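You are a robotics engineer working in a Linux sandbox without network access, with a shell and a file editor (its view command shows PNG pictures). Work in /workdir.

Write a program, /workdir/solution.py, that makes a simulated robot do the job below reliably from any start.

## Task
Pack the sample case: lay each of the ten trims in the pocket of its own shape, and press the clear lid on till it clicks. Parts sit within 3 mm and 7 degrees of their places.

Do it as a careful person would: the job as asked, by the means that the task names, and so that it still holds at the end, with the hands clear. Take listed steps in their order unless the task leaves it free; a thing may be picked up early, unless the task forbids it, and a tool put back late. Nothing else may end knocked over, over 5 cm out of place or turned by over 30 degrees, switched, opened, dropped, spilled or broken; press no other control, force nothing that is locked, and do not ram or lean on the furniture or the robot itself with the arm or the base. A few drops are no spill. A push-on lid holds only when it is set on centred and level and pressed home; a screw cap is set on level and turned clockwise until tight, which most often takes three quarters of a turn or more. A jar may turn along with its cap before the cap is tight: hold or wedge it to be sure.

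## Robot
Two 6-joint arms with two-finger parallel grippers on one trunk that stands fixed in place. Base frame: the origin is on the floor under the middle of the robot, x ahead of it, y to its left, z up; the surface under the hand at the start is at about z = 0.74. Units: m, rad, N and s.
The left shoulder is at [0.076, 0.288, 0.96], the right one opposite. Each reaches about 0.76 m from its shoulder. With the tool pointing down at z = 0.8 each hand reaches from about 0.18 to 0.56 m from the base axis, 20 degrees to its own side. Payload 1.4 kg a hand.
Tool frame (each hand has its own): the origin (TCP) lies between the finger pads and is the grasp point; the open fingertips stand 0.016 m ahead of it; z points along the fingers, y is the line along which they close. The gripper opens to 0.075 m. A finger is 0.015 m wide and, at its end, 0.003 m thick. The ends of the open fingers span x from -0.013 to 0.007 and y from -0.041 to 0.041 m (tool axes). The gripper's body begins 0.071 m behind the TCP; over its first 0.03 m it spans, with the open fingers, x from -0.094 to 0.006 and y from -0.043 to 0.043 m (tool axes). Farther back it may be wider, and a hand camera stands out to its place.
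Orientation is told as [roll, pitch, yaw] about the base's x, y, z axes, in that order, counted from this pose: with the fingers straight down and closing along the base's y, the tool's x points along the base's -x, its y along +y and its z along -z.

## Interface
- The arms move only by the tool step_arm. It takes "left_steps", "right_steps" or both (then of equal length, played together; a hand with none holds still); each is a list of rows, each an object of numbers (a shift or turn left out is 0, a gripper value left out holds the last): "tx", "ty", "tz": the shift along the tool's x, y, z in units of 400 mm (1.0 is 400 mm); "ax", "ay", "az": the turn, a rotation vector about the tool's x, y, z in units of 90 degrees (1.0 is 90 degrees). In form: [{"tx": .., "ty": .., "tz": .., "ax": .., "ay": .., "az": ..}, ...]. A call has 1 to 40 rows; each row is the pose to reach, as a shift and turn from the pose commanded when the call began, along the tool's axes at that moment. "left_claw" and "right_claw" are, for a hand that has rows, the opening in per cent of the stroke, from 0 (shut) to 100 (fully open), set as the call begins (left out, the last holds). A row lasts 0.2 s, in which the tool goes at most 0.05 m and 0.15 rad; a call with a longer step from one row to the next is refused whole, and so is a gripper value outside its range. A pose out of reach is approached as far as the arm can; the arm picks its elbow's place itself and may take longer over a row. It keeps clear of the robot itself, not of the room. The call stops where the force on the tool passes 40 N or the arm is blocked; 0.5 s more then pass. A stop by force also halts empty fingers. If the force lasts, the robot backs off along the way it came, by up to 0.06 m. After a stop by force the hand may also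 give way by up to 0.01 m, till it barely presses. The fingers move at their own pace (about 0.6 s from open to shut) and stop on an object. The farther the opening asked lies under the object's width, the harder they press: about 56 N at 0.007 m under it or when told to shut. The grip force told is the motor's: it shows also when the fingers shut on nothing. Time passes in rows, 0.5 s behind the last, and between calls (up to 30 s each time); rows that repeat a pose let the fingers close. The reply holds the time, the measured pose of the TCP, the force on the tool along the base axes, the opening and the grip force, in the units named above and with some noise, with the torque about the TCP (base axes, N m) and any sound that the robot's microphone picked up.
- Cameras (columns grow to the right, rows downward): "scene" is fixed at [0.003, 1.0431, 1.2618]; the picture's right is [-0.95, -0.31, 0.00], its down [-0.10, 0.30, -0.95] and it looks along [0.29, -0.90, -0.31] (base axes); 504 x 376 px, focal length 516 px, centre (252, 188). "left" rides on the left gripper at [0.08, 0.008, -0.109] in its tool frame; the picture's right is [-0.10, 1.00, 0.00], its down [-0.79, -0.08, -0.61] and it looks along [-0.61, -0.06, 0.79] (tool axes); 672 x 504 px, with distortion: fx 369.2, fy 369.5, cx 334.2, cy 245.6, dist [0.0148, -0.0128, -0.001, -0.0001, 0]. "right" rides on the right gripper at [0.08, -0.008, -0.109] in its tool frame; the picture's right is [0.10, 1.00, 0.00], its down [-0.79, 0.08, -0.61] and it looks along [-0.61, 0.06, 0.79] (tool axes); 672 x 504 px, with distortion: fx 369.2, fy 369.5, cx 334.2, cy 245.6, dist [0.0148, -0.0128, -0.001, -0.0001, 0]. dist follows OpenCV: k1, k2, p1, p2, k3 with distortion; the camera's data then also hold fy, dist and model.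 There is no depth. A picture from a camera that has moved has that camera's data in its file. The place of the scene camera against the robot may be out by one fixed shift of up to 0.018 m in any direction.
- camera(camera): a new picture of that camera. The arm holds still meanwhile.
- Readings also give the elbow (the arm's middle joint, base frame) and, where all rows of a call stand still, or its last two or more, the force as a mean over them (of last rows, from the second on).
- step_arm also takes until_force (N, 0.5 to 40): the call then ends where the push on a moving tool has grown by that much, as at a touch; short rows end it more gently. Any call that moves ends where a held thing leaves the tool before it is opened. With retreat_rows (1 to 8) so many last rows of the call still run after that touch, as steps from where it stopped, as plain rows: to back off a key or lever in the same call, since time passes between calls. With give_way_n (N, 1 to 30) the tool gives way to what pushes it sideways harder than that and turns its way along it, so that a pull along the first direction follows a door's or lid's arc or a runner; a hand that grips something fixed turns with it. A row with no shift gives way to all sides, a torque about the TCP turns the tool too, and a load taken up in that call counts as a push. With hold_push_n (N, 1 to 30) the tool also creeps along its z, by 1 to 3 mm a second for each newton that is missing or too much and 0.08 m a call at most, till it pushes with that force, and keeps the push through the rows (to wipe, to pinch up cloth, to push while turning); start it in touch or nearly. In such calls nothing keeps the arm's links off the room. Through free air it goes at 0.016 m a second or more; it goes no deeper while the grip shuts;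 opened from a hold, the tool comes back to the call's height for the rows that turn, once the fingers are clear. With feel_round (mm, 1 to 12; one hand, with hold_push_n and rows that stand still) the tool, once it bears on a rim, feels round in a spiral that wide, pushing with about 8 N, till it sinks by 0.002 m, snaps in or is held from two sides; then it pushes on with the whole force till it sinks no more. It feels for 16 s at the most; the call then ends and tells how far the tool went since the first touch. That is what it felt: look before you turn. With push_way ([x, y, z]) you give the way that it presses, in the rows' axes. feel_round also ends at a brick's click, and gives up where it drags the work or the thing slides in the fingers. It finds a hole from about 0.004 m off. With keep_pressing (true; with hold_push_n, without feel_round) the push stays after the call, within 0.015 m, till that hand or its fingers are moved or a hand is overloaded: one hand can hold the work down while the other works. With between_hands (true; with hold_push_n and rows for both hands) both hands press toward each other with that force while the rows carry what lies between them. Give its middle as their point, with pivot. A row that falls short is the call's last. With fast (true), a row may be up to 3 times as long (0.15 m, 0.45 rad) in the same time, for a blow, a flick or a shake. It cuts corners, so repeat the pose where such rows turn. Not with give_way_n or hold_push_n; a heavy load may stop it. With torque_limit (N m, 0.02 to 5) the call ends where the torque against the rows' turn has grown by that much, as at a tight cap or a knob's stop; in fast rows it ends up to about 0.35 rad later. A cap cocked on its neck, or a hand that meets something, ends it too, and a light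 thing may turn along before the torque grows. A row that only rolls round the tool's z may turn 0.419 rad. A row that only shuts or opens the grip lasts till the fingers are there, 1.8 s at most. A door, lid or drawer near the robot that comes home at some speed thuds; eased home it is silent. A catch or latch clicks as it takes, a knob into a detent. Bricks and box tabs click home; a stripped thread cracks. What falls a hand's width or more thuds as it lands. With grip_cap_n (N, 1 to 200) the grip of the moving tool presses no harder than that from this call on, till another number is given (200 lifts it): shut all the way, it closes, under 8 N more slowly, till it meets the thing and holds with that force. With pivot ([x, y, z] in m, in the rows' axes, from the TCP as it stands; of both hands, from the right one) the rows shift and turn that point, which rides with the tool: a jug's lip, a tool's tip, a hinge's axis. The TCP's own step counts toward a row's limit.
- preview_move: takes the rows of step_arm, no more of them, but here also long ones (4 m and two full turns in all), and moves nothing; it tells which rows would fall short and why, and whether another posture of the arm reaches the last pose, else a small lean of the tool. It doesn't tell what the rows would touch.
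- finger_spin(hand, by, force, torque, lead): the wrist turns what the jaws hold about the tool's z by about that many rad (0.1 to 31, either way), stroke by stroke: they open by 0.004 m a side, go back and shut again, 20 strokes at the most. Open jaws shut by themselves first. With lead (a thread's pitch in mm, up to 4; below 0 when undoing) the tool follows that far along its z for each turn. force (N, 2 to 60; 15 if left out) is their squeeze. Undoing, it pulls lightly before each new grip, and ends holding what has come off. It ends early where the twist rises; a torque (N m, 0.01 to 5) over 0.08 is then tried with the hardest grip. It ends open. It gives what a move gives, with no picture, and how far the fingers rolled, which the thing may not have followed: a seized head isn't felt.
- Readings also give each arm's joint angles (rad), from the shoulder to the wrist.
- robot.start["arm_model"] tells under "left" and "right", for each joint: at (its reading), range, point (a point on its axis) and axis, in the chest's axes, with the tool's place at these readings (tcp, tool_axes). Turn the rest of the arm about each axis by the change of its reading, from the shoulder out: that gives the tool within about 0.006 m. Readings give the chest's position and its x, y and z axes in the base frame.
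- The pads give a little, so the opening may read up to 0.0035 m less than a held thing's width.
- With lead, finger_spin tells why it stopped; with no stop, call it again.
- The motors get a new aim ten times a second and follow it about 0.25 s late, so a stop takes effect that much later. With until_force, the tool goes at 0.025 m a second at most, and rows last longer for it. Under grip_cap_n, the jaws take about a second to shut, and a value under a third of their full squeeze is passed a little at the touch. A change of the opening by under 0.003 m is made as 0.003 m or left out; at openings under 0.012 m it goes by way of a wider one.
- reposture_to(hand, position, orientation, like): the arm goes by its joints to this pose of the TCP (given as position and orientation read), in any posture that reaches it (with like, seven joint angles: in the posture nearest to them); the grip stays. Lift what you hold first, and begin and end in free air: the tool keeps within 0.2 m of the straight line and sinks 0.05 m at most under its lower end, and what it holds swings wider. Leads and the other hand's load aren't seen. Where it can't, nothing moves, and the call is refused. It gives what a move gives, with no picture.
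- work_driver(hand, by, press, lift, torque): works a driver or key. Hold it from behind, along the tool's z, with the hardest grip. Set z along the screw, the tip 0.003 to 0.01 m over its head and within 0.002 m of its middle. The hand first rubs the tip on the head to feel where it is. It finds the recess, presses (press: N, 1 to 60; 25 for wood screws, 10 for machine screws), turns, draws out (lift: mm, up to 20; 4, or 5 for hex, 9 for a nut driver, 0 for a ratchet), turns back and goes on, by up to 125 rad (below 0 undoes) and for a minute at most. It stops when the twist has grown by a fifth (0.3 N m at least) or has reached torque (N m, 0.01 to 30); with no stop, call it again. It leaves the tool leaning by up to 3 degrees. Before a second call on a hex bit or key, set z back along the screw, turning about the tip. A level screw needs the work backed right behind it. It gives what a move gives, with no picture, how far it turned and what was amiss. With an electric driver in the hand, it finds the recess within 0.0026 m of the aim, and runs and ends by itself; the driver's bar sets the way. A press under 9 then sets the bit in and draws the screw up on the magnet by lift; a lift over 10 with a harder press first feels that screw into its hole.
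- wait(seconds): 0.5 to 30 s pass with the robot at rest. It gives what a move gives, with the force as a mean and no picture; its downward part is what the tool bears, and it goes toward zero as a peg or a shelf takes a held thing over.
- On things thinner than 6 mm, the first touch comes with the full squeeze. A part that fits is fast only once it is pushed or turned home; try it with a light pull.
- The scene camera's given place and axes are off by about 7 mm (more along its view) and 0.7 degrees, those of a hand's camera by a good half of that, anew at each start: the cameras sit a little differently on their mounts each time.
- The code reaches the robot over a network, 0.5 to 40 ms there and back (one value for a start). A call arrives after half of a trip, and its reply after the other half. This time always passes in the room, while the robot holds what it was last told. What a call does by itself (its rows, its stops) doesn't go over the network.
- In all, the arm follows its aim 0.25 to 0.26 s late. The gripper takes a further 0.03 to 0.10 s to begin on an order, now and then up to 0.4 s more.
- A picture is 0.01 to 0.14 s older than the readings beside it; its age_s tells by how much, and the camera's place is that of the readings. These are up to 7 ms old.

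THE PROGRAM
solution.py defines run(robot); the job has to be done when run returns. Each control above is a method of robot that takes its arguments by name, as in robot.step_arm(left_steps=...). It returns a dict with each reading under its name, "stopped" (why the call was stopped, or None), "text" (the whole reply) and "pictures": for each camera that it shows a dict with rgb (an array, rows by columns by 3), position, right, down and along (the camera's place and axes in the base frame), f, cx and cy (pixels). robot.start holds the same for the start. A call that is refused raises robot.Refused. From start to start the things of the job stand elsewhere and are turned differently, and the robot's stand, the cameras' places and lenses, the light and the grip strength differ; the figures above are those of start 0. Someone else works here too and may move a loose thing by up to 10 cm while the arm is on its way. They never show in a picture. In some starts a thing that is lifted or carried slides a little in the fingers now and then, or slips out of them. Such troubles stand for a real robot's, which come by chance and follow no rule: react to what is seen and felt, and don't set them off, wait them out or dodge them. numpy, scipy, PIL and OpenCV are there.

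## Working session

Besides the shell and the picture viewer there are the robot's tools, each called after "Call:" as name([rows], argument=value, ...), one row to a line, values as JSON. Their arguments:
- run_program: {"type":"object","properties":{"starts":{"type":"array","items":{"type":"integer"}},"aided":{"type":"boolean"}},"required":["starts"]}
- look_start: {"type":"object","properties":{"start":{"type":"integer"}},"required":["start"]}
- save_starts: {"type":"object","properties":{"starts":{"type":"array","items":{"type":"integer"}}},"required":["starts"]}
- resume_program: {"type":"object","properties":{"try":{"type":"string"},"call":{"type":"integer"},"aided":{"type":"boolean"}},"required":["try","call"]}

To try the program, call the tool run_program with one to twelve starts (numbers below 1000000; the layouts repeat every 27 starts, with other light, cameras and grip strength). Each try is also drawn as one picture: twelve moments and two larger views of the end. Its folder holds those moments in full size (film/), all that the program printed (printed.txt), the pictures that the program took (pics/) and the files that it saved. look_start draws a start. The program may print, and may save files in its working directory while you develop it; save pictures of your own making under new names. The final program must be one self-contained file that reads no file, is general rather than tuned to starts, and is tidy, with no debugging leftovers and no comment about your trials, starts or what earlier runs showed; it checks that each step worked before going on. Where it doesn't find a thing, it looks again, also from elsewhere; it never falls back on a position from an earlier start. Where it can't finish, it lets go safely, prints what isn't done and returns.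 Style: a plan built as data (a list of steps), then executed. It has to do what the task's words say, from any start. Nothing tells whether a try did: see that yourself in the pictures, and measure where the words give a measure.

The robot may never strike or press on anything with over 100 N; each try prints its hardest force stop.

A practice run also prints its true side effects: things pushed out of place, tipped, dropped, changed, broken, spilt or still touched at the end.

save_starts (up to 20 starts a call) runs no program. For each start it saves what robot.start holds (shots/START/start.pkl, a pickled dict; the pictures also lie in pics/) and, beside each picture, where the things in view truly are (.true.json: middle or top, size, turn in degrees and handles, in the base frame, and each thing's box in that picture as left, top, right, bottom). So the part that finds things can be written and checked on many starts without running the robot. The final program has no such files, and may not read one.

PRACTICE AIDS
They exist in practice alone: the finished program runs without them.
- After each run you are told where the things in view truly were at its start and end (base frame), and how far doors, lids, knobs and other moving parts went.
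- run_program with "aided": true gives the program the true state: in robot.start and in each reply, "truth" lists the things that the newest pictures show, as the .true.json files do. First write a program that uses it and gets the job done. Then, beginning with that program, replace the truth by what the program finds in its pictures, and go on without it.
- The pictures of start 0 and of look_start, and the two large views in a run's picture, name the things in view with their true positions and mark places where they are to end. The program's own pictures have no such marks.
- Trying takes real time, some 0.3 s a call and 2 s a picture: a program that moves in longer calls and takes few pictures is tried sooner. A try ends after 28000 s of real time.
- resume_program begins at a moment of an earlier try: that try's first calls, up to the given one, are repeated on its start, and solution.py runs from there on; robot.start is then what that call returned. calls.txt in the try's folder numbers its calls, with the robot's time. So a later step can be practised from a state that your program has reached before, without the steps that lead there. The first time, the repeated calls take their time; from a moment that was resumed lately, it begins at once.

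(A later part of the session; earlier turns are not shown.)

```bash
cd /workdir; cat src/view.py src/models.py
```

```text
# ------------------------------------------------------------------ pictures

TINT_AXES = np.array([[1 / 3, 1, 0], [1 / 3, -1, -1], [1 / 3, 0, 1]], np.float32)


class View:
    """One picture of a hand camera. Poses named `seen` are in the camera's frame."""

    def __init__(self, picture):
        self.rgb = np.asarray(picture["rgb"], np.float32)
        self.grey = self.rgb.mean(2)
        self.size = np.array(self.grey.shape[::-1])
        self.focal = np.array([picture["f"], picture.get("fy", picture["f"])])
        self.centre = np.array([picture["cx"], picture["cy"]])
        self.dist = np.array(picture.get("dist", np.zeros(5)), float)
        self.clear = np.ones(self.grey.shape, np.uint8)
        self.tint = np.log(cv2.GaussianBlur(self.rgb, (0, 0), 0.7) + 4) @ TINT_AXES

    def project(self, P):
        xy = np.clip(P[..., :2] / np.maximum(P[..., 2:], 1e-3), -1.6, 1.6)
        x, y = xy[..., 0], xy[..., 1]
        k1, k2, p1, p2, k3 = self.dist
        r = x * x + y * y
        gain = 1 + r * (k1 + r * (k2 + r * k3))
        bent = np.stack([x * gain + 2 * p1 * x * y + p2 * (r + 2 * x * x),
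                         y * gain + p1 * (r + 2 * y * y) + 2 * p2 * x * y], -1)
        return np.where(P[..., 2:] > 0.01, bent * self.focal + self.centre, -1000.0)

    def rays(self, uv):
        K = np.array([[self.focal[0], 0, self.centre[0]], [0, self.focal[1], self.centre[1]], [0, 0, 1]])
        xy = cv2.undistortPoints(np.asarray(uv, float).reshape(-1, 1, 2), K, self.dist)[:, 0]
        return np.c_[xy, np.ones(len(xy))]

    def onto(self, uv, seen, height=0.0):
        """Where the rays of these pixels meet the plane z = height of a frame."""
        eye = inv(seen)
        d = self.rays(uv) @ eye[:3, :3].T
        return eye[:3, 3] + d * ((height - eye[2, 3]) / np.minimum(d[:, 2], -1e-3))[:, None]

    def fill(self, mask, P, value, grow=0):
        """Paints a polygon, given in the camera's frame, into a mask."""
        if np.all(P[:, 2] > 0.011):
            polygon = [np.round(self.project(P) * 16).astype(np.int32)]
            cv2.fillPoly(mask, polygon, value, shift=4)
            if grow:
                cv2.polylines(mask, polygon, True, value, 2 * grow, shift=4)

    def fill_hull(self, mask, P, value, grow=0):
        P = P[P[:, 2] > 0.011]
        if len(P) > 2:
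            order = cv2.convexHull(self.project(P).astype(np.float32), returnPoints=False)[:, 0]
            self.fill(mask, P[order], value, grow)


def sample(image, uv, how=cv2.INTER_LINEAR):
    uv = np.asarray(uv, np.float32)
    shape = uv.shape[:-1]
    count = int(np.prod(shape))
    if count == 0:
        return np.zeros(shape + image.shape[2:], image.dtype)
    padded = np.zeros((-(-count // 1024) * 1024, 2), np.float32)
    padded[:count] = uv.reshape(-1, 2)
    out = cv2.remap(image, padded.reshape(-1, 1024, 2), None, how)
    return out.reshape((-1,) + image.shape[2:])[:count].reshape(shape + image.shape[2:])


def spaced(line, step, closed=True):
    """Evenly spaced points along a polyline, and its direction at each."""
    line = np.asarray(line, float)
    if closed:
        line = np.r_[line, line[:1]]
    run = np.r_[0, np.cumsum(np.linalg.norm(np.diff(line, axis=0), axis=1))]
    n = max(2, int(run[-1] / step))
    at = (np.arange(n) + 0.5) * run[-1] / n

    def along(s):
        return np.stack([np.interp(s, run, column) for column in line.T], 1)

    way = along(at + step / 4) - along(at - step / 4)
    return along(at), way / np.linalg.norm(way, axis=1, keepdims=True)


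def level_edges(outline, z, step, flip=False):
    """Edge samples (point, direction) of an outline in mm at height z. Seen from
    above, the side to the right of the direction is the outside unless flipped."""
    points, way = spaced(outline[::-1] if flip else outline, step)
    return np.c_[points / 1000, np.full(len(points), z), way, np.zeros(len(points))]


def edge_frames(view, seen, edges):
    """Pixel, unit normal (to the right of the direction) and camera point of each sample."""
    P = apply(seen, edges[:, :3])
    uv = view.project(P)
    way = view.project(P + 1e-4 * edges[:, 3:6] @ seen[:3, :3].T) - uv
    way /= np.linalg.norm(way, axis=1, keepdims=True) + 1e-12
    return uv, np.c_[-way[:, 1], way[:, 0]], P


def find_edges(image, clear, uv, normal, reach, signed):
    """Offset along the normal to the best edge, its strength, and whether it could be looked for.
    A signed edge must grow brighter along the normal."""
    steps = np.arange(-reach - 1, reach + 1.01, 0.5)
    line = uv[:, None] + steps[:, None] * normal[:, None]
    aside = np.c_[normal[:, 1], -normal[:, 0]][:, None] * 0.7
    profile = sum(sample(image, line + k * aside, cv2.INTER_CUBIC) for k in (-1, 0, 1)) / 3
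    visible = sample(clear, line[:, [0, len(steps) // 2, -1]], cv2.INTER_NEAREST).min(1) > 0
    slope = profile[:, 2:] - profile[:, :-2]
    if not signed:
        slope = np.sqrt((slope ** 2).mean(2))
    left, mid, right = slope[:, :-2], slope[:, 1:-1], slope[:, 2:]
    merit = np.where((mid >= left) & (mid > right), mid * np.exp(-0.5 * (steps[2:-2] / reach) ** 2), 0)
    rows, best = np.arange(len(uv)), merit.argmax(1)
    a, b, c = left[rows, best], mid[rows, best], right[rows, best]
    offset = steps[best + 2] + 0.25 * np.clip((a - c) / np.minimum(a - 2 * b + c, -1e-6), -1, 1)
    return offset, np.where(merit[rows, best] > 0, b, 0.0), visible


@dataclass
class Fit:
    seen: np.ndarray
    share: float = 0.0      # of the visible samples, those that lie on an edge
    count: int = 0          # samples that lie on an edge
    cover: float = 0.0      # of all samples, those that are visible
    score: float = 0.0      # for parts: edges, cover and colour in one number, up to 1


def fit_edges(view, seen, edges_at, reaches, sigma, prior=None, signed=False, clear=None, faint=5.0):
    """Moves a model onto the picture's edges. `sigma` holds it to the prior pose, in the model's own axes."""
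    image = view.grey if signed else view.rgb
    clear = view.clear if clear is None else clear
    prior = seen if prior is None else prior
    hold = np.diag(1 / np.square(sigma))
    fit = Fit(seen)
    for reach in reaches:
        edges = edges_at(seen)
        uv, normal, P = edge_frames(view, seen, edges)
        offset, strength, visible = find_edges(image, clear, uv, normal, reach, signed)
        found = visible & (strength > faint)
        if found.sum() < 8:
            return Fit(seen)
        nf = normal * view.focal / P[:, 2:]
        pull = np.c_[nf, -(nf * P[:, :2]).sum(1) / P[:, 2]] @ seen[:3, :3]
        J = np.c_[pull, np.cross(edges[:, :3], pull)]
        trust = found * np.minimum(1, strength / (3 * faint))
        away, step, scale = untwist(inv(prior) @ seen), np.zeros(6), 0.3 * reach
        for soft in (3, 1.5, 1, 1):
            weight = trust / (1 + ((offset - J @ step) / (soft * scale)) ** 2) ** 2 / (1.6 * scale) ** 2
            information = J.T @ (J * weight[:, None]) + hold
            step = np.linalg.solve(information, J.T @ (weight * offset) - hold @ away)
        seen = seen @ twist(step)
        on_edge = found & (np.abs(offset - J @ step) < 0.6)
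        fit = Fit(seen, on_edge.sum() / visible.sum(), int(on_edge.sum()), visible.mean())
    return fit

# -------------------------------------------------------------------- models

TABLE = 0.74
INSERT_TOP, POCKET_DEPTH, PRINT_DEPTH, POCKET_GAP = 0.021, 0.005, 0.0045, 1.7
INSERT, CASE_BASE = slot(0, 0, 249.7, 123.7, 0.5), slot(0, 0, 270, 144, 2)
FULL_OPEN, TIP_AHEAD = 0.075, 0.0155

# Cross-sections of a finger in mm: z, least x, greatest x, thickness.
FINGER = np.array([(15.5, -5, 6, 2.6), (1.4, -17.3, 6.1, 5.2), (-13, -31, 6.3, 7.9), (-62, -75, 6.5, 28.3)])
# The line that bounds a finger as its camera sees it: x, thickness, z.
FINGER_LINE = np.array([(6.44, 27.61, -60.43), (6.26, 7.89, -13.02), (6.01, 2.59, 15.84), (5.31, 0, 15.33),
                        (-5.09, 0, 15.23), (-17.3, 0, 1.44), (-31.06, 0.94, -13.51), (-55.7, 2.58, -41.33)])


def grid(centre, half, cell):
    """Points of a level grid round a centre, indexed [row, column] = [y, x]."""
    xs, ys = (np.arange(-round(h / cell), round(h / cell) + 1) * cell for h in np.broadcast_to(half, 2))
    return np.stack(np.broadcast_arrays(xs, ys[:, None], 0.0), -1) + centre


def box(low, high):
    return np.array(list(itertools.product(*zip(low, high)))) / 1000


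def finger_section(row, width, sign):
    z, x0, x1, thick = row
    return box((x0, 0, z), (x1, thick, z))[::2] * (1, sign, 1) + (0, sign * width / 2, 0)


def finger_edges(width):
    points, way = spaced(FINGER_LINE, 1.0, closed=False)
    edges = np.c_[points / 1000 + (0, width / 2, 0), way]
    return np.r_[edges, edges * (1, -1, 1, -1, 1, -1)]


def hide_hand(view, eye, width):
    """Marks the pixels that the hand covers; `eye` is the camera in the tool's frame."""
    for sign in (-1, 1):
        for a, b in zip(FINGER, FINGER[1:]):
            corners = np.r_[finger_section(a, width, sign), finger_section(b, width, sign)]
            view.fill_hull(view.clear, apply(inv(eye), corners), 0, 2)
    view.fill_hull(view.clear, apply(inv(eye), box((-94, -95, -100), (8, 95, -61))), 0, 2)


class Stencil:
    """A flat shape as a raster, for asking which points lie in it."""
    PER_MM = 5

    def __init__(self, outlines, holes=()):
        self.half = np.abs(np.vstack(outlines)).max(0) + 10
        self.image = np.zeros(np.ceil(2 * self.half[::-1] * self.PER_MM).astype(int), np.uint8)
        for polygons, value in ((outlines, 1), (holes, 0)):
            for polygon in polygons:
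                cv2.fillPoly(self.image, [np.round((polygon + self.half) * self.PER_MM * 16).astype(np.int32)],
                             value, shift=4)
        self.inward = (cv2.distanceTransform(self.image, cv2.DIST_L2, 5)
                       - cv2.distanceTransform(1 - self.image, cv2.DIST_L2, 5)) / self.PER_MM

    def depth(self, P):
        """How far, in mm, points given in m lie inside the shape."""
        uv = np.clip((P[..., :2] * 1000 + self.half) * self.PER_MM, 0, np.array(self.image.shape[::-1]) - 1)
        return sample(self.inward, uv, cv2.INTER_NEAREST)


def grown(outline, gap):
    points = (outline[:, None] + arc(0, 0, gap, 0, 345, 24)).reshape(-1, 2)
    return cv2.convexHull(points.astype(np.float32))[:, 0].astype(float)


def toward(eye, P, z):
    """Where the lines from the points to the eye cross the height z."""
    return P + (eye - P) * ((z - P[:, 2]) / (eye[2] - P[:, 2]))[:, None]


class CaseModel:
    """The case, with its origin in the middle of the insert's top."""

    def __init__(self):
        rims = [grown(shape.outline, POCKET_GAP) + shape.pocket for shape in TRIM_SHAPES]
        holes = [hole + shape.pocket for shape in TRIM_SHAPES for hole in shape.holes]
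        self.blocks = [(CASE_BASE, -INSERT_TOP, -0.010), (INSERT, -0.010, 0.0)]
        self.pockets = Stencil(rims)
        self.bright = Stencil([INSERT], rims)
        self.spots = Stencil(holes)
        self.top = np.vstack([level_edges(INSERT, 0, 2.0, flip=True)] + [level_edges(rim, 0, 1.5) for rim in rims])
        self.prints = np.vstack([level_edges(hole, -PRINT_DEPTH, 1.5, flip=True) for hole in holes])

    def edges(self, seen):
        open_to_view = self.pockets.depth(toward(inv(seen)[:3, 3], self.prints[:, :3], 0)) > 1.2
        return np.r_[self.top, self.prints[open_to_view]]

    def brightness(self, P):
        return (self.bright.depth(P) > 0) | (self.spots.depth(P) > 0)


CASE = CaseModel()


def box_surface(low, high, step):
    axes = [np.linspace(a, b, 2 + int((b - a) / step)) for a, b in zip(low, high)]
    points = np.array(list(itertools.product(*axes)))
    return points[np.any((points == low) | (points == high), 1)] / 1000


def finger_surface():
    levels = (15.5, 12, 8, 4, 0, -5, -11, -18, -26, -36, -48, -62)
    sections = [[np.interp(-z, -FINGER[:, 0], column) for column in FINGER.T] for z in levels]
    return np.array([(x, y, z) for z, x0, x1, thick in sections for y in (0, thick)
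                     for x in np.linspace(x0, x1, 2 + int((x1 - x0) / (4 + 0.1 * (16 - z))))]) / 1000


FINGER_SURFACE = finger_surface()
HAND_SURFACE = np.vstack([box_surface((-94, -52, -100), (7, 52, -71), 18),       # body
                          box_surface((-80, -35, -200), (-8, 35, -100), 30),     # wrist
                          box_surface((0, -20, -130), (72, 20, -108), 20),       # bracket
                          box_surface((77, -20, -130), (99, 20, -108), 12)])     # camera


def hand_surface(width):
    finger = FINGER_SURFACE + (0, width / 2, 0)
    return np.r_[finger, finger * (1, -1, 1), HAND_SURFACE]


@dataclass
class Grip:
    middle: np.ndarray      # of the closing line, level with the fingertips, in the part's frame
    turn: float
    width: float
    cost: float
    firm: bool              # whether it keeps the part square in the fingers

    @property
    def opening(self):
        return min(FULL_OPEN, self.width + (0.016 if self.firm else 0.022))

    @property
    def release(self):
        return min(FULL_OPEN, self.width + 0.007)


class Part:
    """A trim or the lid, with its origin in its underside. Blocks are (outline, foot, top), the gripped one last."""

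    def __init__(self, shape, blocks, depth, tips):
        self.shape, self.name, self.blocks = shape, shape.name, blocks
        self.height = shape.height / 1000
        self.stencil = Stencil([shape.outline], shape.holes)
        points = grid((0, 0, self.height), np.abs(shape.outline).max(0) / 1000, 0.001).reshape(-1, 3)
        self.face = points[self.stencil.depth(points) > 0.9]
        rim = spaced(grown(blocks[0][0], 0.05), 4.0)[0] / 1000
        self.rim = np.c_[rim, np.zeros(len(rim))]
        self.radius = np.linalg.norm(rim, axis=1).max()
        self.seats = [flat(*np.divide(shape.pocket, 1000), -depth, math.radians(turn)) for turn in shape.turns]
        self.grips = [self.grip(turn, point, tips, 0.15 * rank, True) for rank, (turn, point) in enumerate(shape.grips)]

    def grip(self, degrees, point, tips, cost, firm):
        turn = math.radians(degrees)
        line = (spaced(self.shape.outline, 0.5)[0] - point) @ rz(turn)[:2, :2]
        reach = line[np.abs(line[:, 1]) < 6, 0] / 1000
        middle = np.r_[np.divide(point, 1000), tips] + rz(turn)[:, 0] * (reach.max() + reach.min()) / 2
        return Grip(middle, turn, np.ptp(reach), cost, firm)


def block_corners(block):
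    outline, foot, top = block
    return np.vstack([np.c_[outline / 1000, np.full(len(outline), z)] for z in (foot, top)])


class Trim(Part):
    def __init__(self, shape):
        super().__init__(shape, [(grown(shape.outline, 0.05), 0.0, shape.height / 1000)], POCKET_DEPTH, 0.0035)
        self.top, self.foot = (np.vstack([level_edges(line, z, 1.0) for line in [shape.outline, *shape.holes]])
                               for z in (self.height, 0.0))
        centre = spaced(self.blocks[0][0], 1.0)[0].mean(0)
        self.grips += [self.grip(turn, centre, 0.003, 1.0, False) for turn in range(0, 180, 15)
                       if min(abs(turn - firm) for firm, _ in shape.grips) > 7]

    def edges(self, seen):
        eye = inv(seen)[:3, 3]
        inside = [self.stencil.depth(toward(eye, self.foot[:, :3], self.height * part)) + 1.5 * part
                  for part in (0.25, 0.5, 0.75, 1.0)]
        return np.r_[self.top, self.foot[np.max(inside, 0) < 0]]


class Lid(Part):
    """The clear lid, known by the outlines of its top plate and of its dark, rounded handle."""
    PLATE, TOP, ROUNDING = slot(0, 0, 258, 132, 0.5), 0.024, 0.003

    def __init__(self, shape):
        super().__init__(shape, [(self.PLATE, 0.0, self.TOP), (shape.outline, self.TOP, shape.height / 1000)],
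                         0.011, 0.030)
        self.plate = level_edges(self.PLATE, self.TOP - 0.0005, 3.0)
        self.core = box((-32, -5, 27), (32, 5, 45))
        self.grips += [self.grip(90 + turn, (x, 0), 0.030, 1.0 + abs(turn) / 15, False)
                       for turn in (0, -12, 12) for x in (-20, 20)]

    def edges(self, seen):
        eye = inv(seen)[:3, 3]
        rays = self.core - eye
        order = cv2.convexHull((rays[:, :2] / -rays[:, 2:]).astype(np.float32), returnPoints=False)[:, 0]
        parts = [self.plate]
        for a, b in zip(self.core[order], np.roll(self.core[order], -1, 0)):
            points, along = spaced([a, b], 0.0015, closed=False)
            out = np.cross(a - eye, b - a)
            parts.append(np.c_[points + self.ROUNDING * out / np.linalg.norm(out), along])
        return np.vstack(parts)


TRIMS = [Trim(shape) for shape in TRIM_SHAPES]
LID = Lid(HANDLE_SHAPE)
```

```bash
cd /workdir; cat src/find.py src/arm.py src/calib.py
```

```text
# ------------------------------------------------------------------- finding


def rectified(view, seen, points, image):
    """The picture's values at points of a frame, and which of them it shows."""
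    P = apply(seen, points)
    uv = view.project(P)
    shown = (sample(view.clear, uv, cv2.INTER_NEAREST) > 0) & (np.hypot(P[..., 0], P[..., 1]) < 1.3 * P[..., 2])
    return sample(image, uv), shown


def local_contrast(image, shown, fine, coarse):
    shown = shown.astype(np.float32)

    def mean(size):
        return cv2.GaussianBlur(image * shown, (0, 0), size) / (cv2.GaussianBlur(shown, (0, 0), size) + 1e-3)

    return (mean(fine) - mean(coarse)) * shown


def fit_fingers(views, mount, width):
    """The camera's true place on the hand, from the fingers' outline in a set of pictures."""
    view = copy.copy(views[0])
    view.grey = np.mean([v.grey for v in views], 0)
    view.clear = np.ones_like(view.clear)
    edges = finger_edges(width)
    fit = fit_edges(view, inv(mount), lambda _: edges, (24, 16, 10, 6, 3, 2, 1.5, 1.5),
                    (0.005,) * 3 + (0.008,) * 3, signed=True, faint=2.0)
    return inv(fit.seen), fit


def masked(view, things):
    """A copy of a view that is blind where these parts, each with its pose in the camera's frame, stand."""
    view = copy.copy(view)
    view.clear = view.clear.copy()
    for part, seen in things:
        view.fill_hull(view.clear, apply(seen, block_corners(part.blocks[-1])), 0, 2)
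    return view


def fit_case(view, seen, packed, sigma=(0.03,) * 3 + (0.08,) * 3):
    """Fits the case from a rough pose, leaving out what the packed trims hide."""
    prior, span = seen, float(np.clip(0.005 * view.focal[0] / max(seen[2, 3], 0.05), 6, 12))
    for reaches in ((span, 0.75 * span, 0.5 * span), (3, 2, 1.5)):
        shown = masked(view, [(part, seen @ seat) for part, seat in packed.items()])
        fit = fit_edges(shown, seen, CASE.edges, reaches, sigma, prior, signed=True, faint=4.0)
        seen = fit.seen
    return fit


def search_case(view, centre, half, yaws, packed, cell=0.003):
    """Best fit of the case among the places where its pattern of pockets matches the picture."""
    image = np.log(cv2.GaussianBlur(view.grey, (0, 0), 1) + 10)
    tile = grid((0, 0, 0), (0.145, 0.145), cell)
    matches = []
    for rise in (-0.02, 0.0, 0.02):
        points = grid((*centre, TABLE + INSERT_TOP + rise), np.add(half, 0.145), cell)
        contrast = np.clip(local_contrast(*rectified(view, inv(view.camera), points, image), 0.7, 3), -0.25, 0.25)
        for yaw in yaws:
            local = tile @ rz(yaw)
            within = (np.abs(local[..., 0]) < 0.13) & (np.abs(local[..., 1]) < 0.067)
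            pattern = local_contrast(CASE.brightness(local).astype(np.float32), within, 0.8, 3)
            _, score, _, (u, v) = cv2.minMaxLoc(cv2.matchTemplate(contrast, pattern, cv2.TM_CCORR))
            matches.append((score, flat(*points[v + len(tile) // 2, u + len(tile) // 2], yaw)))
    matches.sort(key=lambda match: -match[0])
    return max((fit_case(view, inv(view.camera) @ place, packed) for _, place in matches[:4]), key=lambda fit: fit.count)


def median_tint(views, frame, points, white=False):
    samples = []
    for view in views:
        tint, shown = rectified(view, inv(view.camera) @ frame, points, view.tint)
        samples.append(tint[shown] - (view.white if white else 0))
    return np.median(np.vstack(samples), 0)


def likeness(tint, part):
    """From 0 to 1: how well colours agree with a part's, lit or shaded."""
    colour = np.array(part.shape.tint, np.float32)
    away = tint - colour
    hue = colour[1:] - (-0.04, 0.08)
    strength = float(np.linalg.norm(hue))
    hue /= strength
    along, across = away[..., 1:] @ hue, away[..., 1:] @ (-hue[1], hue[0])
    light = np.maximum(away[..., 0] - 0.25, 0) + np.maximum(-away[..., 0] - 0.35 - 0.6 * strength, 0)
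    return np.exp(-0.5 * ((along / (0.08 + 0.3 * strength)) ** 2 + (across / (0.07 + 0.12 * strength)) ** 2
                          + (light / 0.2) ** 2)).astype(np.float32)


def colour_spots(view, part, count):
    """Points level with the part's top where a patch of its colour and size shows."""
    points = grid((0.48, 0, TABLE + part.height), (0.39, 0.57), 0.003)
    tint, shown = rectified(view, inv(view.camera), points, view.tint)
    size = np.abs(part.shape.outline).max(0).mean() / 3
    score = local_contrast(likeness(tint - view.white, part), shown, 0.6 * size, 1.5 * size)
    peaks = np.argwhere((score == cv2.dilate(score, np.ones((9, 9)))) & (score > 0.04))
    return [points[tuple(peak)] for peak in sorted(peaks, key=lambda peak: -score[tuple(peak)])[:count]]


def match_outline(view, part, centre, count):
    """The likeliest places of a part whose top is near a point, by its silhouette."""
    half = round(np.linalg.norm(part.shape.outline, axis=1).max()) + 12
    points = grid(centre, (half + 16) / 1000, 0.001)
    tint, shown = rectified(view, inv(view.camera), points, view.tint)
    image = (likeness(tint - view.white, part) - 0.35) * shown
    _, foot, top = part.blocks[-1]
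    sight = view.camera[:3, 3] - centre
    wall = np.clip(np.round(1000 * (top - foot) * sight[:2] / (sight[2] + top - foot)), -40, 40).astype(int)
    sweep = cv2.line(np.zeros((81, 81), np.uint8), (40, 40), (40 - wall).tolist(), 1)
    tile, matches = grid((0, 0, 0), half / 1000, 0.001), []
    for yaw in np.radians(np.arange(0, 360 / len(part.shape.turns), 7.5)):
        face = (part.stencil.depth(tile @ rz(yaw)) > 0).astype(np.uint8)
        body = cv2.dilate(face, sweep)
        pattern = np.where(body, 0.5 + 0.5 * face, -1.0 * cv2.dilate(body, np.ones((7, 7))))
        _, score, _, (u, v) = cv2.minMaxLoc(cv2.matchTemplate(image.astype(np.float32), pattern.astype(np.float32),
                                                              cv2.TM_CCORR))
        matches.append((score, flat(*points[v + half, u + half] - (0, 0, top), yaw)))
    peaks = [match for i, match in enumerate(matches)
             if match[0] >= max(matches[i - 1][0], matches[(i + 1) % len(matches)][0])]
    return [place for _, place in sorted(peaks, key=lambda match: -match[0])[:count]]


def fit_part(view, part, place, sigma, edges_at=None):
    """Fits a part from a rough place in the base frame."""
    seen = inv(view.camera) @ place
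    span = float(np.clip(0.004 * view.focal[0] / max(seen[2, 3], 0.05), 3, 10))
    fit = fit_edges(view, seen, edges_at or part.edges, (span, 0.7 * span, 0.5 * span, 2, 1.5, 1.5), sigma, faint=3.0)
    tint, shown = rectified(view, fit.seen, part.face, view.tint)
    colour = np.mean(likeness(tint[shown] - view.white, part)) if shown.any() else 0.0
    fit.score = fit.share * min(1.0, colour / 0.6)
    return fit


def in_view(view, part, place):
    """The share of a part's top that a picture would show."""
    return rectified(view, inv(view.camera) @ place, part.face, view.clear)[1].mean()


def search_part(view, part, tops, sigma):
    """Fits of a part whose top is near each of these points, the best first."""
    fits = [max((fit_part(view, part, place, sigma) for place in match_outline(view, part, top, 3)),
                key=lambda fit: fit.score) for top in tops]
    return sorted(fits, key=lambda fit: -fit.score)

# ---------------------------------------------------------------------- arms

# How far friction leaves each joint behind its command, and its link behind its motor.
BAND = np.array([0.0085, 0.024, 0.020, 0.019, 0.014, 0.016])
PLAY = np.array([0.0035, 0.0017, 0.0, 0.001, 0.002, 0.0015])
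# An arm's errors: six joint offsets, the sag of three joints per N m, and its base's shift and tilt.
ERROR_MEAN = np.r_[np.zeros(6), 0.0008, 0.0009, 0.0087, np.zeros(4), -0.013]
ERROR_SIGMA = np.r_[0.01, 0.012, 0.012, 0.06, 0.04, 0.06, 0.0004, 0.0006, 0.002, 0.02, 0.01, 0.004, 0.007, 0.007]
ROW_SHIFT, ROW_TURN, MOST_ROWS, JOINT_MARGIN = 0.035, 0.12, 40, 0.05


class Setback(Exception):
    """Something did not go as planned; the step looks again and goes on from there."""


class Halted(Setback):
    """A move was stopped before its end."""


def loads(side, q):
    """Torque of the arm's own weight about each joint."""
    tool, points, axes = chain(side, q)
    centres = np.array([*(points[1:4] + points[2:5]) / 2, points[4], apply(tool, (-0.04, 0, -0.1))])
    masses = np.triu(np.ones((6, 5)), -1) * (1.2, 1.0, 0.45, 0.4, 0.8)
    arms = masses @ centres - masses.sum(1, keepdims=True) * points
    return 9.81 * (arms[:, 0] * axes[:, 1] - arms[:, 1] * axes[:, 0])


def jacobian(side, q):
    tool, points, axes = chain(side, q)
    return np.c_[np.cross(axes, tool[:3, 3] - points), axes].T


@dataclass
class Posture:
    """What the motors tell of an arm."""
    side: str
    joints: np.ndarray
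    lag: np.ndarray
    tool: np.ndarray


def joint_error(side, q, errors):
    J = jacobian(side, q)
    drift = J.T @ np.linalg.solve(J @ J.T + 1e-4 * np.eye(6), np.r_[errors[9:12], 0, 0, 0])
    return errors[:6] + np.r_[0, errors[6:9], 0, 0] * loads(side, q) + drift


def base_error(side, errors):
    base = shift(BASE_X, BASE_Y * SIDE[side], SHOULDER_Z)
    return base @ twist(np.r_[0, 0, 0, errors[12:], 0]) @ inv(base)


def true_tool(posture, errors):
    side, q = posture.side, posture.joints
    links = q + joint_error(side, q, errors) - PLAY * np.tanh(posture.lag / 0.005)
    return base_error(side, errors) @ forward(side, links) @ inv(forward(side, q)) @ posture.tool


def error_slopes(posture, tool):
    """How the tool's true shift and turn change with each of the arm's errors."""
    side, q = posture.side, posture.joints
    J = jacobian(side, q)
    lever = tool[:3, 3] - (BASE_X, BASE_Y * SIDE[side], SHOULDER_Z)
    tilts = np.c_[np.cross(np.eye(3)[:2], lever), np.eye(3)[:2]].T
    return np.c_[J, (J * loads(side, q))[:, 1:4], np.eye(6)[:, :3], tilts]


class Arm:
    def __init__(self, robot, side):
        self.robot, self.side = robot, side
        self.reply = robot.start
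        self.aim = read_pose(robot.start, side)
        self.aimed_joints = self.joints
        self.mount = inv(self.aim) @ camera_pose(robot.start["pictures"][side])
        self.eye = self.mount
        self.errors = ERROR_MEAN.copy()
        self.white = None

    @property
    def joints(self):
        q = joints_from_reading(self.side, self.reply[self.side + "_joint angles"])
        miss = self.reply[self.side + "_position"] - forward(self.side, q)[:3, 3]
        J = jacobian(self.side, q)[:3]
        return q + J.T @ np.linalg.solve(J @ J.T + 0.01 * np.eye(3), miss)

    @property
    def width(self):
        return self.reply[self.side + "_width"]

    @property
    def posture(self):
        q = self.joints
        return Posture(self.side, q, self.aimed_joints - q, forward(self.side, q))

    @property
    def tool(self):
        return true_tool(self.posture, self.errors)

    def tool_at(self, q):
        return base_error(self.side, self.errors) @ forward(self.side, q + joint_error(self.side, q, self.errors))

    def links(self, tool):
        """The true joint angles for a true pose, or None; a quick test of reach."""
        links = inverse(self.side, inv(base_error(self.side, self.errors)) @ tool, JOINT_MARGIN)
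        return links if links is not None and links[2] + FORE_ANGLE > LEAST_BEND else None

    def solve(self, tool, margin=JOINT_MARGIN):
        """The joint readings that put the tool at a true pose, or None."""
        links = inverse(self.side, inv(base_error(self.side, self.errors)) @ tool, margin / 2)
        if links is None:
            return None
        q = links - self.errors[:6]
        for _ in range(40):
            miss = links - q - joint_error(self.side, q, self.errors)
            q = q + miss * min(1.0, 0.3 + 0.5 * abs(q[2] + FORE_ANGLE))
            if np.abs(miss).max() < 2e-4:
                within = np.all(q > JOINT_LOW + margin) and np.all(q < JOINT_HIGH - margin)
                return q if within and q[2] + FORE_ANGLE > LEAST_BEND else None
        return None

    def play(self, path, opening=None, **options):
        """Commands the joint postures of a path, one a row, with more rows where a step is too long."""
        postures, q = [], self.aimed_joints
        for goal in path:
            reach = np.linalg.norm(jacobian(self.side, (q + goal) / 2).reshape(2, 3, 6) @ (goal - q), axis=1)
            rows = max(1, math.ceil(max(reach[0] / ROW_SHIFT, reach[1] / ROW_TURN, np.abs(goal - q).max() / 0.2)))
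            postures += [q + (goal - q) * (i + 1) / rows for i in range(rows)]
            q = goal
        if opening is not None:
            options[self.side + "_claw"] = float(np.clip(100 * opening / FULL_OPEN, 0, 100))
        for first in range(0, len(postures), MOST_ROWS):
            self.send(postures[first:first + MOST_ROWS], options)

    def send(self, postures, options):
        units = np.repeat((0.4, math.pi / 2), 3)
        steps = [untwist(inv(self.aim) @ forward(self.side, q)) / units for q in postures]
        rows = [dict(zip(("tx", "ty", "tz", "ax", "ay", "az"), step.tolist())) for step in steps]
        self.reply = self.robot.step_arm(**{self.side + "_steps": rows}, **options)
        self.aimed_joints = postures[-1]
        self.aim = forward(self.side, postures[-1])
        if self.reply["stopped"]:
            self.aimed_joints = self.joints
            self.aim = read_pose(self.reply, self.side)
            raise Halted(self.reply["stopped"])

    def look(self):
        picture = self.robot.camera(camera=self.side)["pictures"][self.side]
        view = View(picture)
        view.posture, view.width = self.posture, self.width
        view.posture.tool = camera_pose(picture) @ inv(self.mount)
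        return self.place_view(view)

    def place_view(self, view):
        """Gives a picture the camera's pose, colour balance and blind area as they are known by now."""
        view.camera, view.white = true_tool(view.posture, self.errors) @ self.eye, self.white
        view.clear[:] = 1
        hide_hand(view, self.eye, view.width)
        return view


class Calibration:
    """Finds the arms' errors, and the case's place, from pictures of the case."""
    NOISE = np.repeat((0.0007, 0.003), 3)

    def __init__(self, arms):
        self.arms = arms
        self.sightings = []     # posture, the case in the tool's frame, index of the case's place
        self.places = []        # x, y and yaw of the case; a new one each time that it has been moved

    @property
    def case(self):
        x, y, yaw = self.places[-1]
        return flat(x, y, TABLE + INSERT_TOP, yaw)

    def add_case(self, view, seen):
        arm = self.arms[view.posture.side]
        found = arm.place_view(view).camera @ seen
        if self.places:
            errors, places, before = [a.errors for a in self.arms.values()], list(self.places), self.solve()
            self.sightings.append((view.posture, arm.eye @ seen, len(self.places) - 1))
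            if self.solve() < before + 60:
                return
            self.sightings.pop()
            self.places = places
            for a, kept in zip(self.arms.values(), errors):
                a.errors = kept
        self.places.append(np.array([found[0, 3], found[1, 3], yaw_of(found)]))
        self.sightings.append((view.posture, arm.eye @ seen, len(self.places) - 1))
        self.solve()

    def solve(self):
        """Least squares over everything seen so far; gives the misfit that is left."""
        n = len(ERROR_MEAN)
        columns = {side: slice(i * n, (i + 1) * n) for i, side in enumerate(self.arms)}
        size = 2 * n + 3 * len(self.places)
        for _ in range(6):
            rows, misses = [], []

            def note(miss, sigma, *blocks):
                row = np.zeros((len(miss), size))
                for where, block in blocks:
                    row[:, where] = block
                rows.append(row / np.reshape(sigma, (-1, 1)))
                misses.append(miss / sigma)

            for side, arm in self.arms.items():
                note(ERROR_MEAN - arm.errors, ERROR_SIGMA, (columns[side], np.eye(n)))
                ahead = tool_pose(0.38, BASE_Y * SIDE[side], 0.85)
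                posture = Posture(side, inverse(side, ahead), np.zeros(6), ahead)
                tool = true_tool(posture, arm.errors)
                note((ahead - tool)[:3, 3], 0.002, (columns[side], error_slopes(posture, tool)[:3]))
            for posture, held, index in self.sightings:
                x, y, yaw = self.places[index]
                tool = true_tool(posture, self.arms[posture.side].errors)
                told = flat(x, y, TABLE + INSERT_TOP, yaw) @ inv(held)
                by_place = np.c_[np.eye(6)[:, :2], (y - told[1, 3], told[0, 3] - x, 0, 0, 0, 1)]
                note(np.r_[told[:3, 3] - tool[:3, 3], rotvec(told[:3, :3] @ tool[:3, :3].T)], self.NOISE,
                     (columns[posture.side], error_slopes(posture, tool)),
                     (slice(2 * n + 3 * index, 2 * n + 3 * index + 3), -by_place))
            A, b = np.vstack(rows), np.concatenate(misses)
            step = np.linalg.solve(A.T @ A + 1e-3 * np.eye(size), A.T @ b)
            for side, arm in self.arms.items():
                arm.errors = arm.errors + step[columns[side]]
            self.places = [place + change for place, change in zip(self.places, step[2 * n:].reshape(-1, 3))]
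            if np.abs(step).max() < 1e-3:
                break
        return float(np.sum((b - A @ step) ** 2))
```

```bash
cd /workdir; cat src/bench.py src/plan.py src/motion.py
```

```text
# ------------------------------------------------------------------ the bench


def disc(radius):
    return cv2.getStructuringElement(cv2.MORPH_ELLIPSE, (2 * radius + 1,) * 2)


class Bench:
    """Where the case and the parts are, and how high everything else stands on the table."""
    CELL = 0.002
    POINTS = grid((0.45, 0, TABLE), (0.5, 0.7), CELL)
    LEVELS = (0.2, 0.16, 0.13, 0.1, 0.08, 0.06, 0.045, 0.035, 0.027, 0.02, 0.015, 0.01, 0.006, 0.0)
    TAPE = np.array([0.05, 0.0, -0.2])

    def __init__(self):
        self.case = None
        self.loose = {}         # part: its place
        self.packed = {}        # part: its place in the case's frame
        self.corners = []       # points known to be on the table
        self.relief = np.where(self.POINTS[..., 0] < 0.24, 0.06, 0.3).astype(np.float32)

    @classmethod
    def cells(cls, P):
        return (P[..., :2] - cls.POINTS[0, 0, :2]) / cls.CELL

    def places(self):
        return {**self.loose, **{part: self.case @ seat for part, seat in self.packed.items()}}

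    def blocks(self, without=()):
        """The corners of each known block in the base frame, but for the gripped blocks of some parts."""
        things = [(CASE.blocks, self.case)]
        things += [(part.blocks[:-1] if part in without else part.blocks, place) for part, place in self.places().items()]
        return [apply(place, block_corners(block)) for blocks, place in things for block in blocks]

    def carve(self, views):
        """Lowers the relief under every ray that reaches bare table, tape or a known thing."""
        wood = median_tint(views, np.eye(4), grid((0.48, 0, TABLE), (0.25, 0.33), 0.01).reshape(-1, 3), white=True)
        for view in views:
            tint, shown = rectified(view, inv(view.camera), self.POINTS, view.tint)
            away, to_tape = (tint - view.white - wood) * (0.25, 1, 1), (self.TAPE - wood) * (0.25, 1, 1)
            mix = np.clip(away @ to_tape / (to_tape @ to_tape), 0, 1)[..., None]
            pale = (np.linalg.norm(away - mix * to_tape, axis=2) < 0.11) & (mix[..., 0] > 0.3)
            thin = cv2.morphologyEx(pale.astype(np.uint8), cv2.MORPH_TOPHAT, disc(8))
            free = thin | (np.linalg.norm(away, axis=2) < 0.14)
            eye = view.camera[:3, 3]
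            for corners in self.blocks():
                shadow = np.round(self.cells(toward(eye, corners, TABLE))).astype(np.int32)
                cv2.fillConvexPoly(free, cv2.convexHull(shadow), 1)
                cv2.polylines(free, [cv2.convexHull(shadow)], True, 1, 6)
            free = cv2.erode(cv2.morphologyEx(free, cv2.MORPH_CLOSE, disc(1)) * shown, disc(1))
            for level in self.LEVELS:
                scale = 1 - level / (eye[2] - TABLE)
                if scale > 0.1:
                    shrink = np.c_[np.eye(2) * scale, self.cells(eye) * (1 - scale)]
                    under = cv2.warpAffine(free, shrink, free.shape[::-1], flags=cv2.INTER_NEAREST) > 0
                    self.relief[under] = np.minimum(self.relief[under], level)

    def on_table(self, P):
        hull = cv2.convexHull(np.vstack(self.corners)[:, :2].astype(np.float32))
        return cv2.pointPolygonTest(hull, (float(P[0]), float(P[1])), True) > 0.01


class Terrain:
    """Heights for planning, with a narrow and a wide margin round everything."""

    def __init__(self, bench, without=()):
        known = np.zeros_like(bench.relief)
        for corners in sorted(bench.blocks(without), key=lambda corners: corners[:, 2].max()):
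            outline = cv2.convexHull(np.round(bench.cells(corners) * 16).astype(np.int32))
            cv2.fillConvexPoly(known, outline, float(corners[:, 2].max() - TABLE), shift=4)
        every = np.maximum(known, bench.relief)
        self.layers = np.dstack([cv2.dilate(known, disc(1)), cv2.dilate(bench.relief, disc(1)),
                                 cv2.dilate(every, disc(4)), cv2.dilate(every, disc(10))])

    def heights(self, P):
        """Over the table at these points: known things, unknown things, and all with 8 and 20 mm of margin."""
        u, v = np.clip(np.round(Bench.cells(P)).astype(int), 0, np.array(self.layers.shape[1::-1]) - 1).T
        return self.layers[v, u]

    def depths(self, P):
        """How deep the points reach into each of the four layers."""
        return (self.heights(P) + TABLE - P[:, 2:]).max(0)

# ------------------------------------------------------------------- planning

LEANS = np.radians([0, 10, 20, 28, 35, 41, 46, 51, 56, 61, -12, -24, -36])
PAD = np.array([(x, 0, z) for z in np.arange(15.5, -25, -0.5)
                for x in np.arange(6, np.interp(-z, -FINGER[:, 0], FINGER[:, 1]), -0.5)]) / 1000


@dataclass(eq=False)
class Hold:
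    """One way of holding a part."""
    arm: Arm
    grip: Grip
    lean: float
    tool: np.ndarray        # in the part's frame
    cost: float


@dataclass
class Move:
    """Take a part with a hold and set it down at a place; a seat is a place in the case's frame."""
    hold: Hold
    cost: float
    place: np.ndarray = None
    seat: np.ndarray = None


def holds_of(part, arms):
    holds = []
    for lean in LEANS:
        R = tool_pose(0, 0, 0, 0, lean)
        pad = apply(R, PAD)
        low = pad[:, 2].min()
        for grip in part.grips:
            touch = np.array([pad[pad[:, 2] < low + part.height - grip.middle[2], 0].mean(), 0, low])
            for quarter in (-0.5, 0.5):
                tool = flat(*grip.middle, grip.turn + quarter * math.pi) @ shift(*-touch) @ R
                holds += [Hold(arm, grip, lean, tool, 2 * lean ** 2 + grip.cost) for arm in arms]
    return holds


def clear_of_robot(side, P):
    beside = np.hypot(P[:, 0] - BASE_X, np.abs(P[:, 1]) - BASE_Y)
    return P[:, 0].min() > 0.1 and beside.min() > 0.1 and (P[:, 1] * SIDE[side]).min() > -0.3


def pose_cost(arm, tool, opening, terrain):
    """What it costs to land the hand at a pose; infinite where it is out of reach or would hit something."""
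    links = arm.links(tool)
    if links is None:
        return math.inf
    hand = hand_surface(opening)
    P = apply(tool, hand)
    P[:, 2] -= 0.045 * np.maximum(-hand[:, 2], 0)
    known, unknown, near, _ = terrain.depths(P)
    if known > 0.0005 or unknown > 0.012 or not clear_of_robot(arm.side, P):
        return math.inf
    room = np.minimum(links - JOINT_LOW, JOINT_HIGH - links)
    return (300 * max(unknown, 0) + 30 * np.clip(near, 0, 0.02) + 4 * max(0.9 - links[2] - FORE_ANGLE, 0) ** 2
            + 8 * np.sum(np.maximum(0.25 - room, 0) ** 2) + 0.3 * links[4] ** 2)


def can_land(arm, tool):
    return all(arm.solve(shift(z=rise) @ tool) is not None for rise in (0, 0.03))


class Planner:
    """Finds the next move for one part."""

    def __init__(self, bench, arms, part):
        self.bench, self.part = bench, part
        self.terrain = Terrain(bench, [part])
        self.holds = holds_of(part, arms)
        self.finals = self.final_moves()

    def final_moves(self):
        moves = []
        for hold, seat in itertools.product(self.holds, self.part.seats):
            if abs(hold.lean) < 0.65 and hold.grip.firm:
                tool = shift(z=0.002) @ self.bench.case @ seat @ hold.tool
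                cost = pose_cost(hold.arm, tool, hold.grip.release, self.terrain)
                if cost < math.inf and can_land(hold.arm, tool):
                    moves.append(Move(hold, 2 * (cost + hold.cost), seat=seat))
        return sorted(moves, key=lambda move: move.cost)

    def takes(self, place):
        """The holds that can take the part from a place, with their costs, the cheapest first."""
        costs = [(hold.cost + pose_cost(hold.arm, place @ hold.tool, hold.grip.opening, self.terrain), hold)
                 for hold in self.holds]
        return [(cost, hold) for cost, hold in sorted(costs, key=lambda pair: pair[0])
                if cost < math.inf and can_land(hold.arm, place @ hold.tool)]

    def direct(self, place, limit=math.inf):
        """The cheapest move from a place straight to the seat, if one costs less than the limit."""
        best, tried = None, set()
        for move in self.finals:
            if move.cost >= limit:
                break
            hold = move.hold
            if hold not in tried:
                tried.add(hold)
                cost = move.cost + pose_cost(hold.arm, place @ hold.tool, hold.grip.opening, self.terrain)
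                if cost < limit and can_land(hold.arm, place @ hold.tool):
                    best, limit = Move(hold, cost, seat=move.seat), cost
        return best

    def free_places(self, count):
        """Places spread over the bare table where the part would lie clear of everything."""
        bench = copy.copy(self.bench)
        bench.loose = {part: place for part, place in bench.loose.items() if part is not self.part}
        terrain, layer = Terrain(bench), 2 if self.part is LID else 3
        body = np.vstack([self.part.rim * scale for scale in (1, 0.85, 0.7, 0.5, 0.3, 0.1)])
        draws = np.random.default_rng(0).uniform((0.2, -0.35, -math.pi), (0.72, 0.35, math.pi), (20 * count, 3))
        places = (flat(x, y, TABLE, yaw) for x, y, yaw in draws if bench.on_table((x, y)))
        return itertools.islice((place for place in places if terrain.depths(apply(place, body))[layer] < 0.002), count)

    def relay(self, place, onward, limit=math.inf):
        """The cheapest move to a free place; onward(place, limit) tells the cost of what follows from there."""
        takes, best = self.takes(place)[:16], None
        for stop in self.free_places(500) if takes else ():
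            way = 2 * np.linalg.norm((stop - place)[:2, 3])
            for cost, hold in takes:
                if cost + way >= limit:
                    break
                cost += way + pose_cost(hold.arm, stop @ hold.tool, hold.grip.opening, self.terrain)
                if cost < limit and can_land(hold.arm, stop @ hold.tool):
                    cost += onward(stop, limit - cost)
                    if cost < limit:
                        best, limit = Move(hold, cost, place=stop), cost
                    break
        return best

    def next_move(self, place):
        def onward(stop, limit):
            move = self.direct(stop, limit - RELAY_COST)
            return move.cost + RELAY_COST if move else math.inf

        direct = self.direct(place)
        limit = direct.cost if direct else math.inf
        return limit > RELAY_COST and self.relay(place, onward, limit) or direct


RELAY_COST = 2.5

# --------------------------------------------------------------------- motion

PARK = np.array([0.8, -0.1, 0.0, -0.3, 0.0, 0.0])


def raised(side, q, rise):
    """The posture turned about the shoulder so that the hand is higher, and as level as before."""
    points = chain(side, q)[1]
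    turn = math.atan2(rise, np.hypot(*(points[3] - points[1])[:2]))
    return np.clip(q + turn * np.array([0, -1, 0, 1, 0, 0]), JOINT_LOW + 0.03, JOINT_HIGH - 0.03)


def travel(arm, goal, heights, load=np.zeros((0, 3)), opening=None, rest=2):
    """Goes to a posture by the joints, high enough over the heights, with a load's points in the tool's frame."""
    body = np.r_[hand_surface(max(arm.width, opening or 0)), load]
    start = arm.joints
    ends = np.array([arm.tool_at(q) for q in (start, goal)])
    steps = 2 + int(np.linalg.norm(np.diff([apply(T, body) for T in ends], axis=0), axis=2).max() / 0.025)
    line = np.linspace(start, goal, steps)
    rises = []
    for q in line:
        P = apply(arm.tool_at(q), body)
        rises.append(max(0.0, float(np.max(heights(P) + TABLE + 0.022 - P[:, 2]))))
    path = [raised(arm.side, q, max(rises[max(i - 1, 0):i + 2])) for i, q in enumerate(line)]
    arm.play(path + [goal] * (1 + rest), opening)


class Landing:
    """Brings the tool straight down to a pose. Friction leaves every joint behind its command, so each
    one is first set sliding the same way every time, and the lag that is left is learned and made up for."""
    MIDDLE, TOP, RUN_UP = 0.014, 0.03, 0.028

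    def __init__(self, arm, goal):
        self.arm = arm
        self.way = np.where(self.joints(goal) >= self.joints(goal, 0.02), 1.0, -1.0)
        self.lag = self.way * BAND

    def joints(self, tool, rise=0.0):
        q = self.arm.solve(shift(z=rise) @ tool, 0.03)
        if q is None:
            raise Setback("a pose is out of reach")
        return q

    def leave(self, rise=TOP):
        here = self.arm.tool
        self.arm.play([self.joints(here, rise * part) - self.lag * (np.abs(self.joints(here, rise) - self.arm.joints) > 0.015)
                       for part in (0.25, 0.5, 1.0, 1.0)])

    def go(self, goal, learn=True, **options):
        end, middle, top = (self.joints(goal, rise) for rise in (0, self.MIDDLE, self.TOP))
        top = middle - self.way * np.maximum(np.abs(middle - top), self.RUN_UP)
        rows = [middle - self.lag * (np.abs(end - middle) > 0.01), top - self.lag, top - self.lag]
        rows += [q + self.lag for q in (*np.linspace(top, middle, 6), *np.linspace(middle, end, 6)[1:], end, end, end)]
        self.arm.play([np.clip(q, JOINT_LOW + 0.005, JOINT_HIGH - 0.005) for q in rows], **options)
        if learn:
            self.lag = self.arm.posture.lag
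        miss = self.arm.tool[:3, 3] - goal[:3, 3]
        dbg('  landed', np.round(miss * 1e3, 1), 'dq', np.round((self.arm.joints - end) * 1e3), 'lag', np.round(self.arm.posture.lag * 1e3))
        return miss
```

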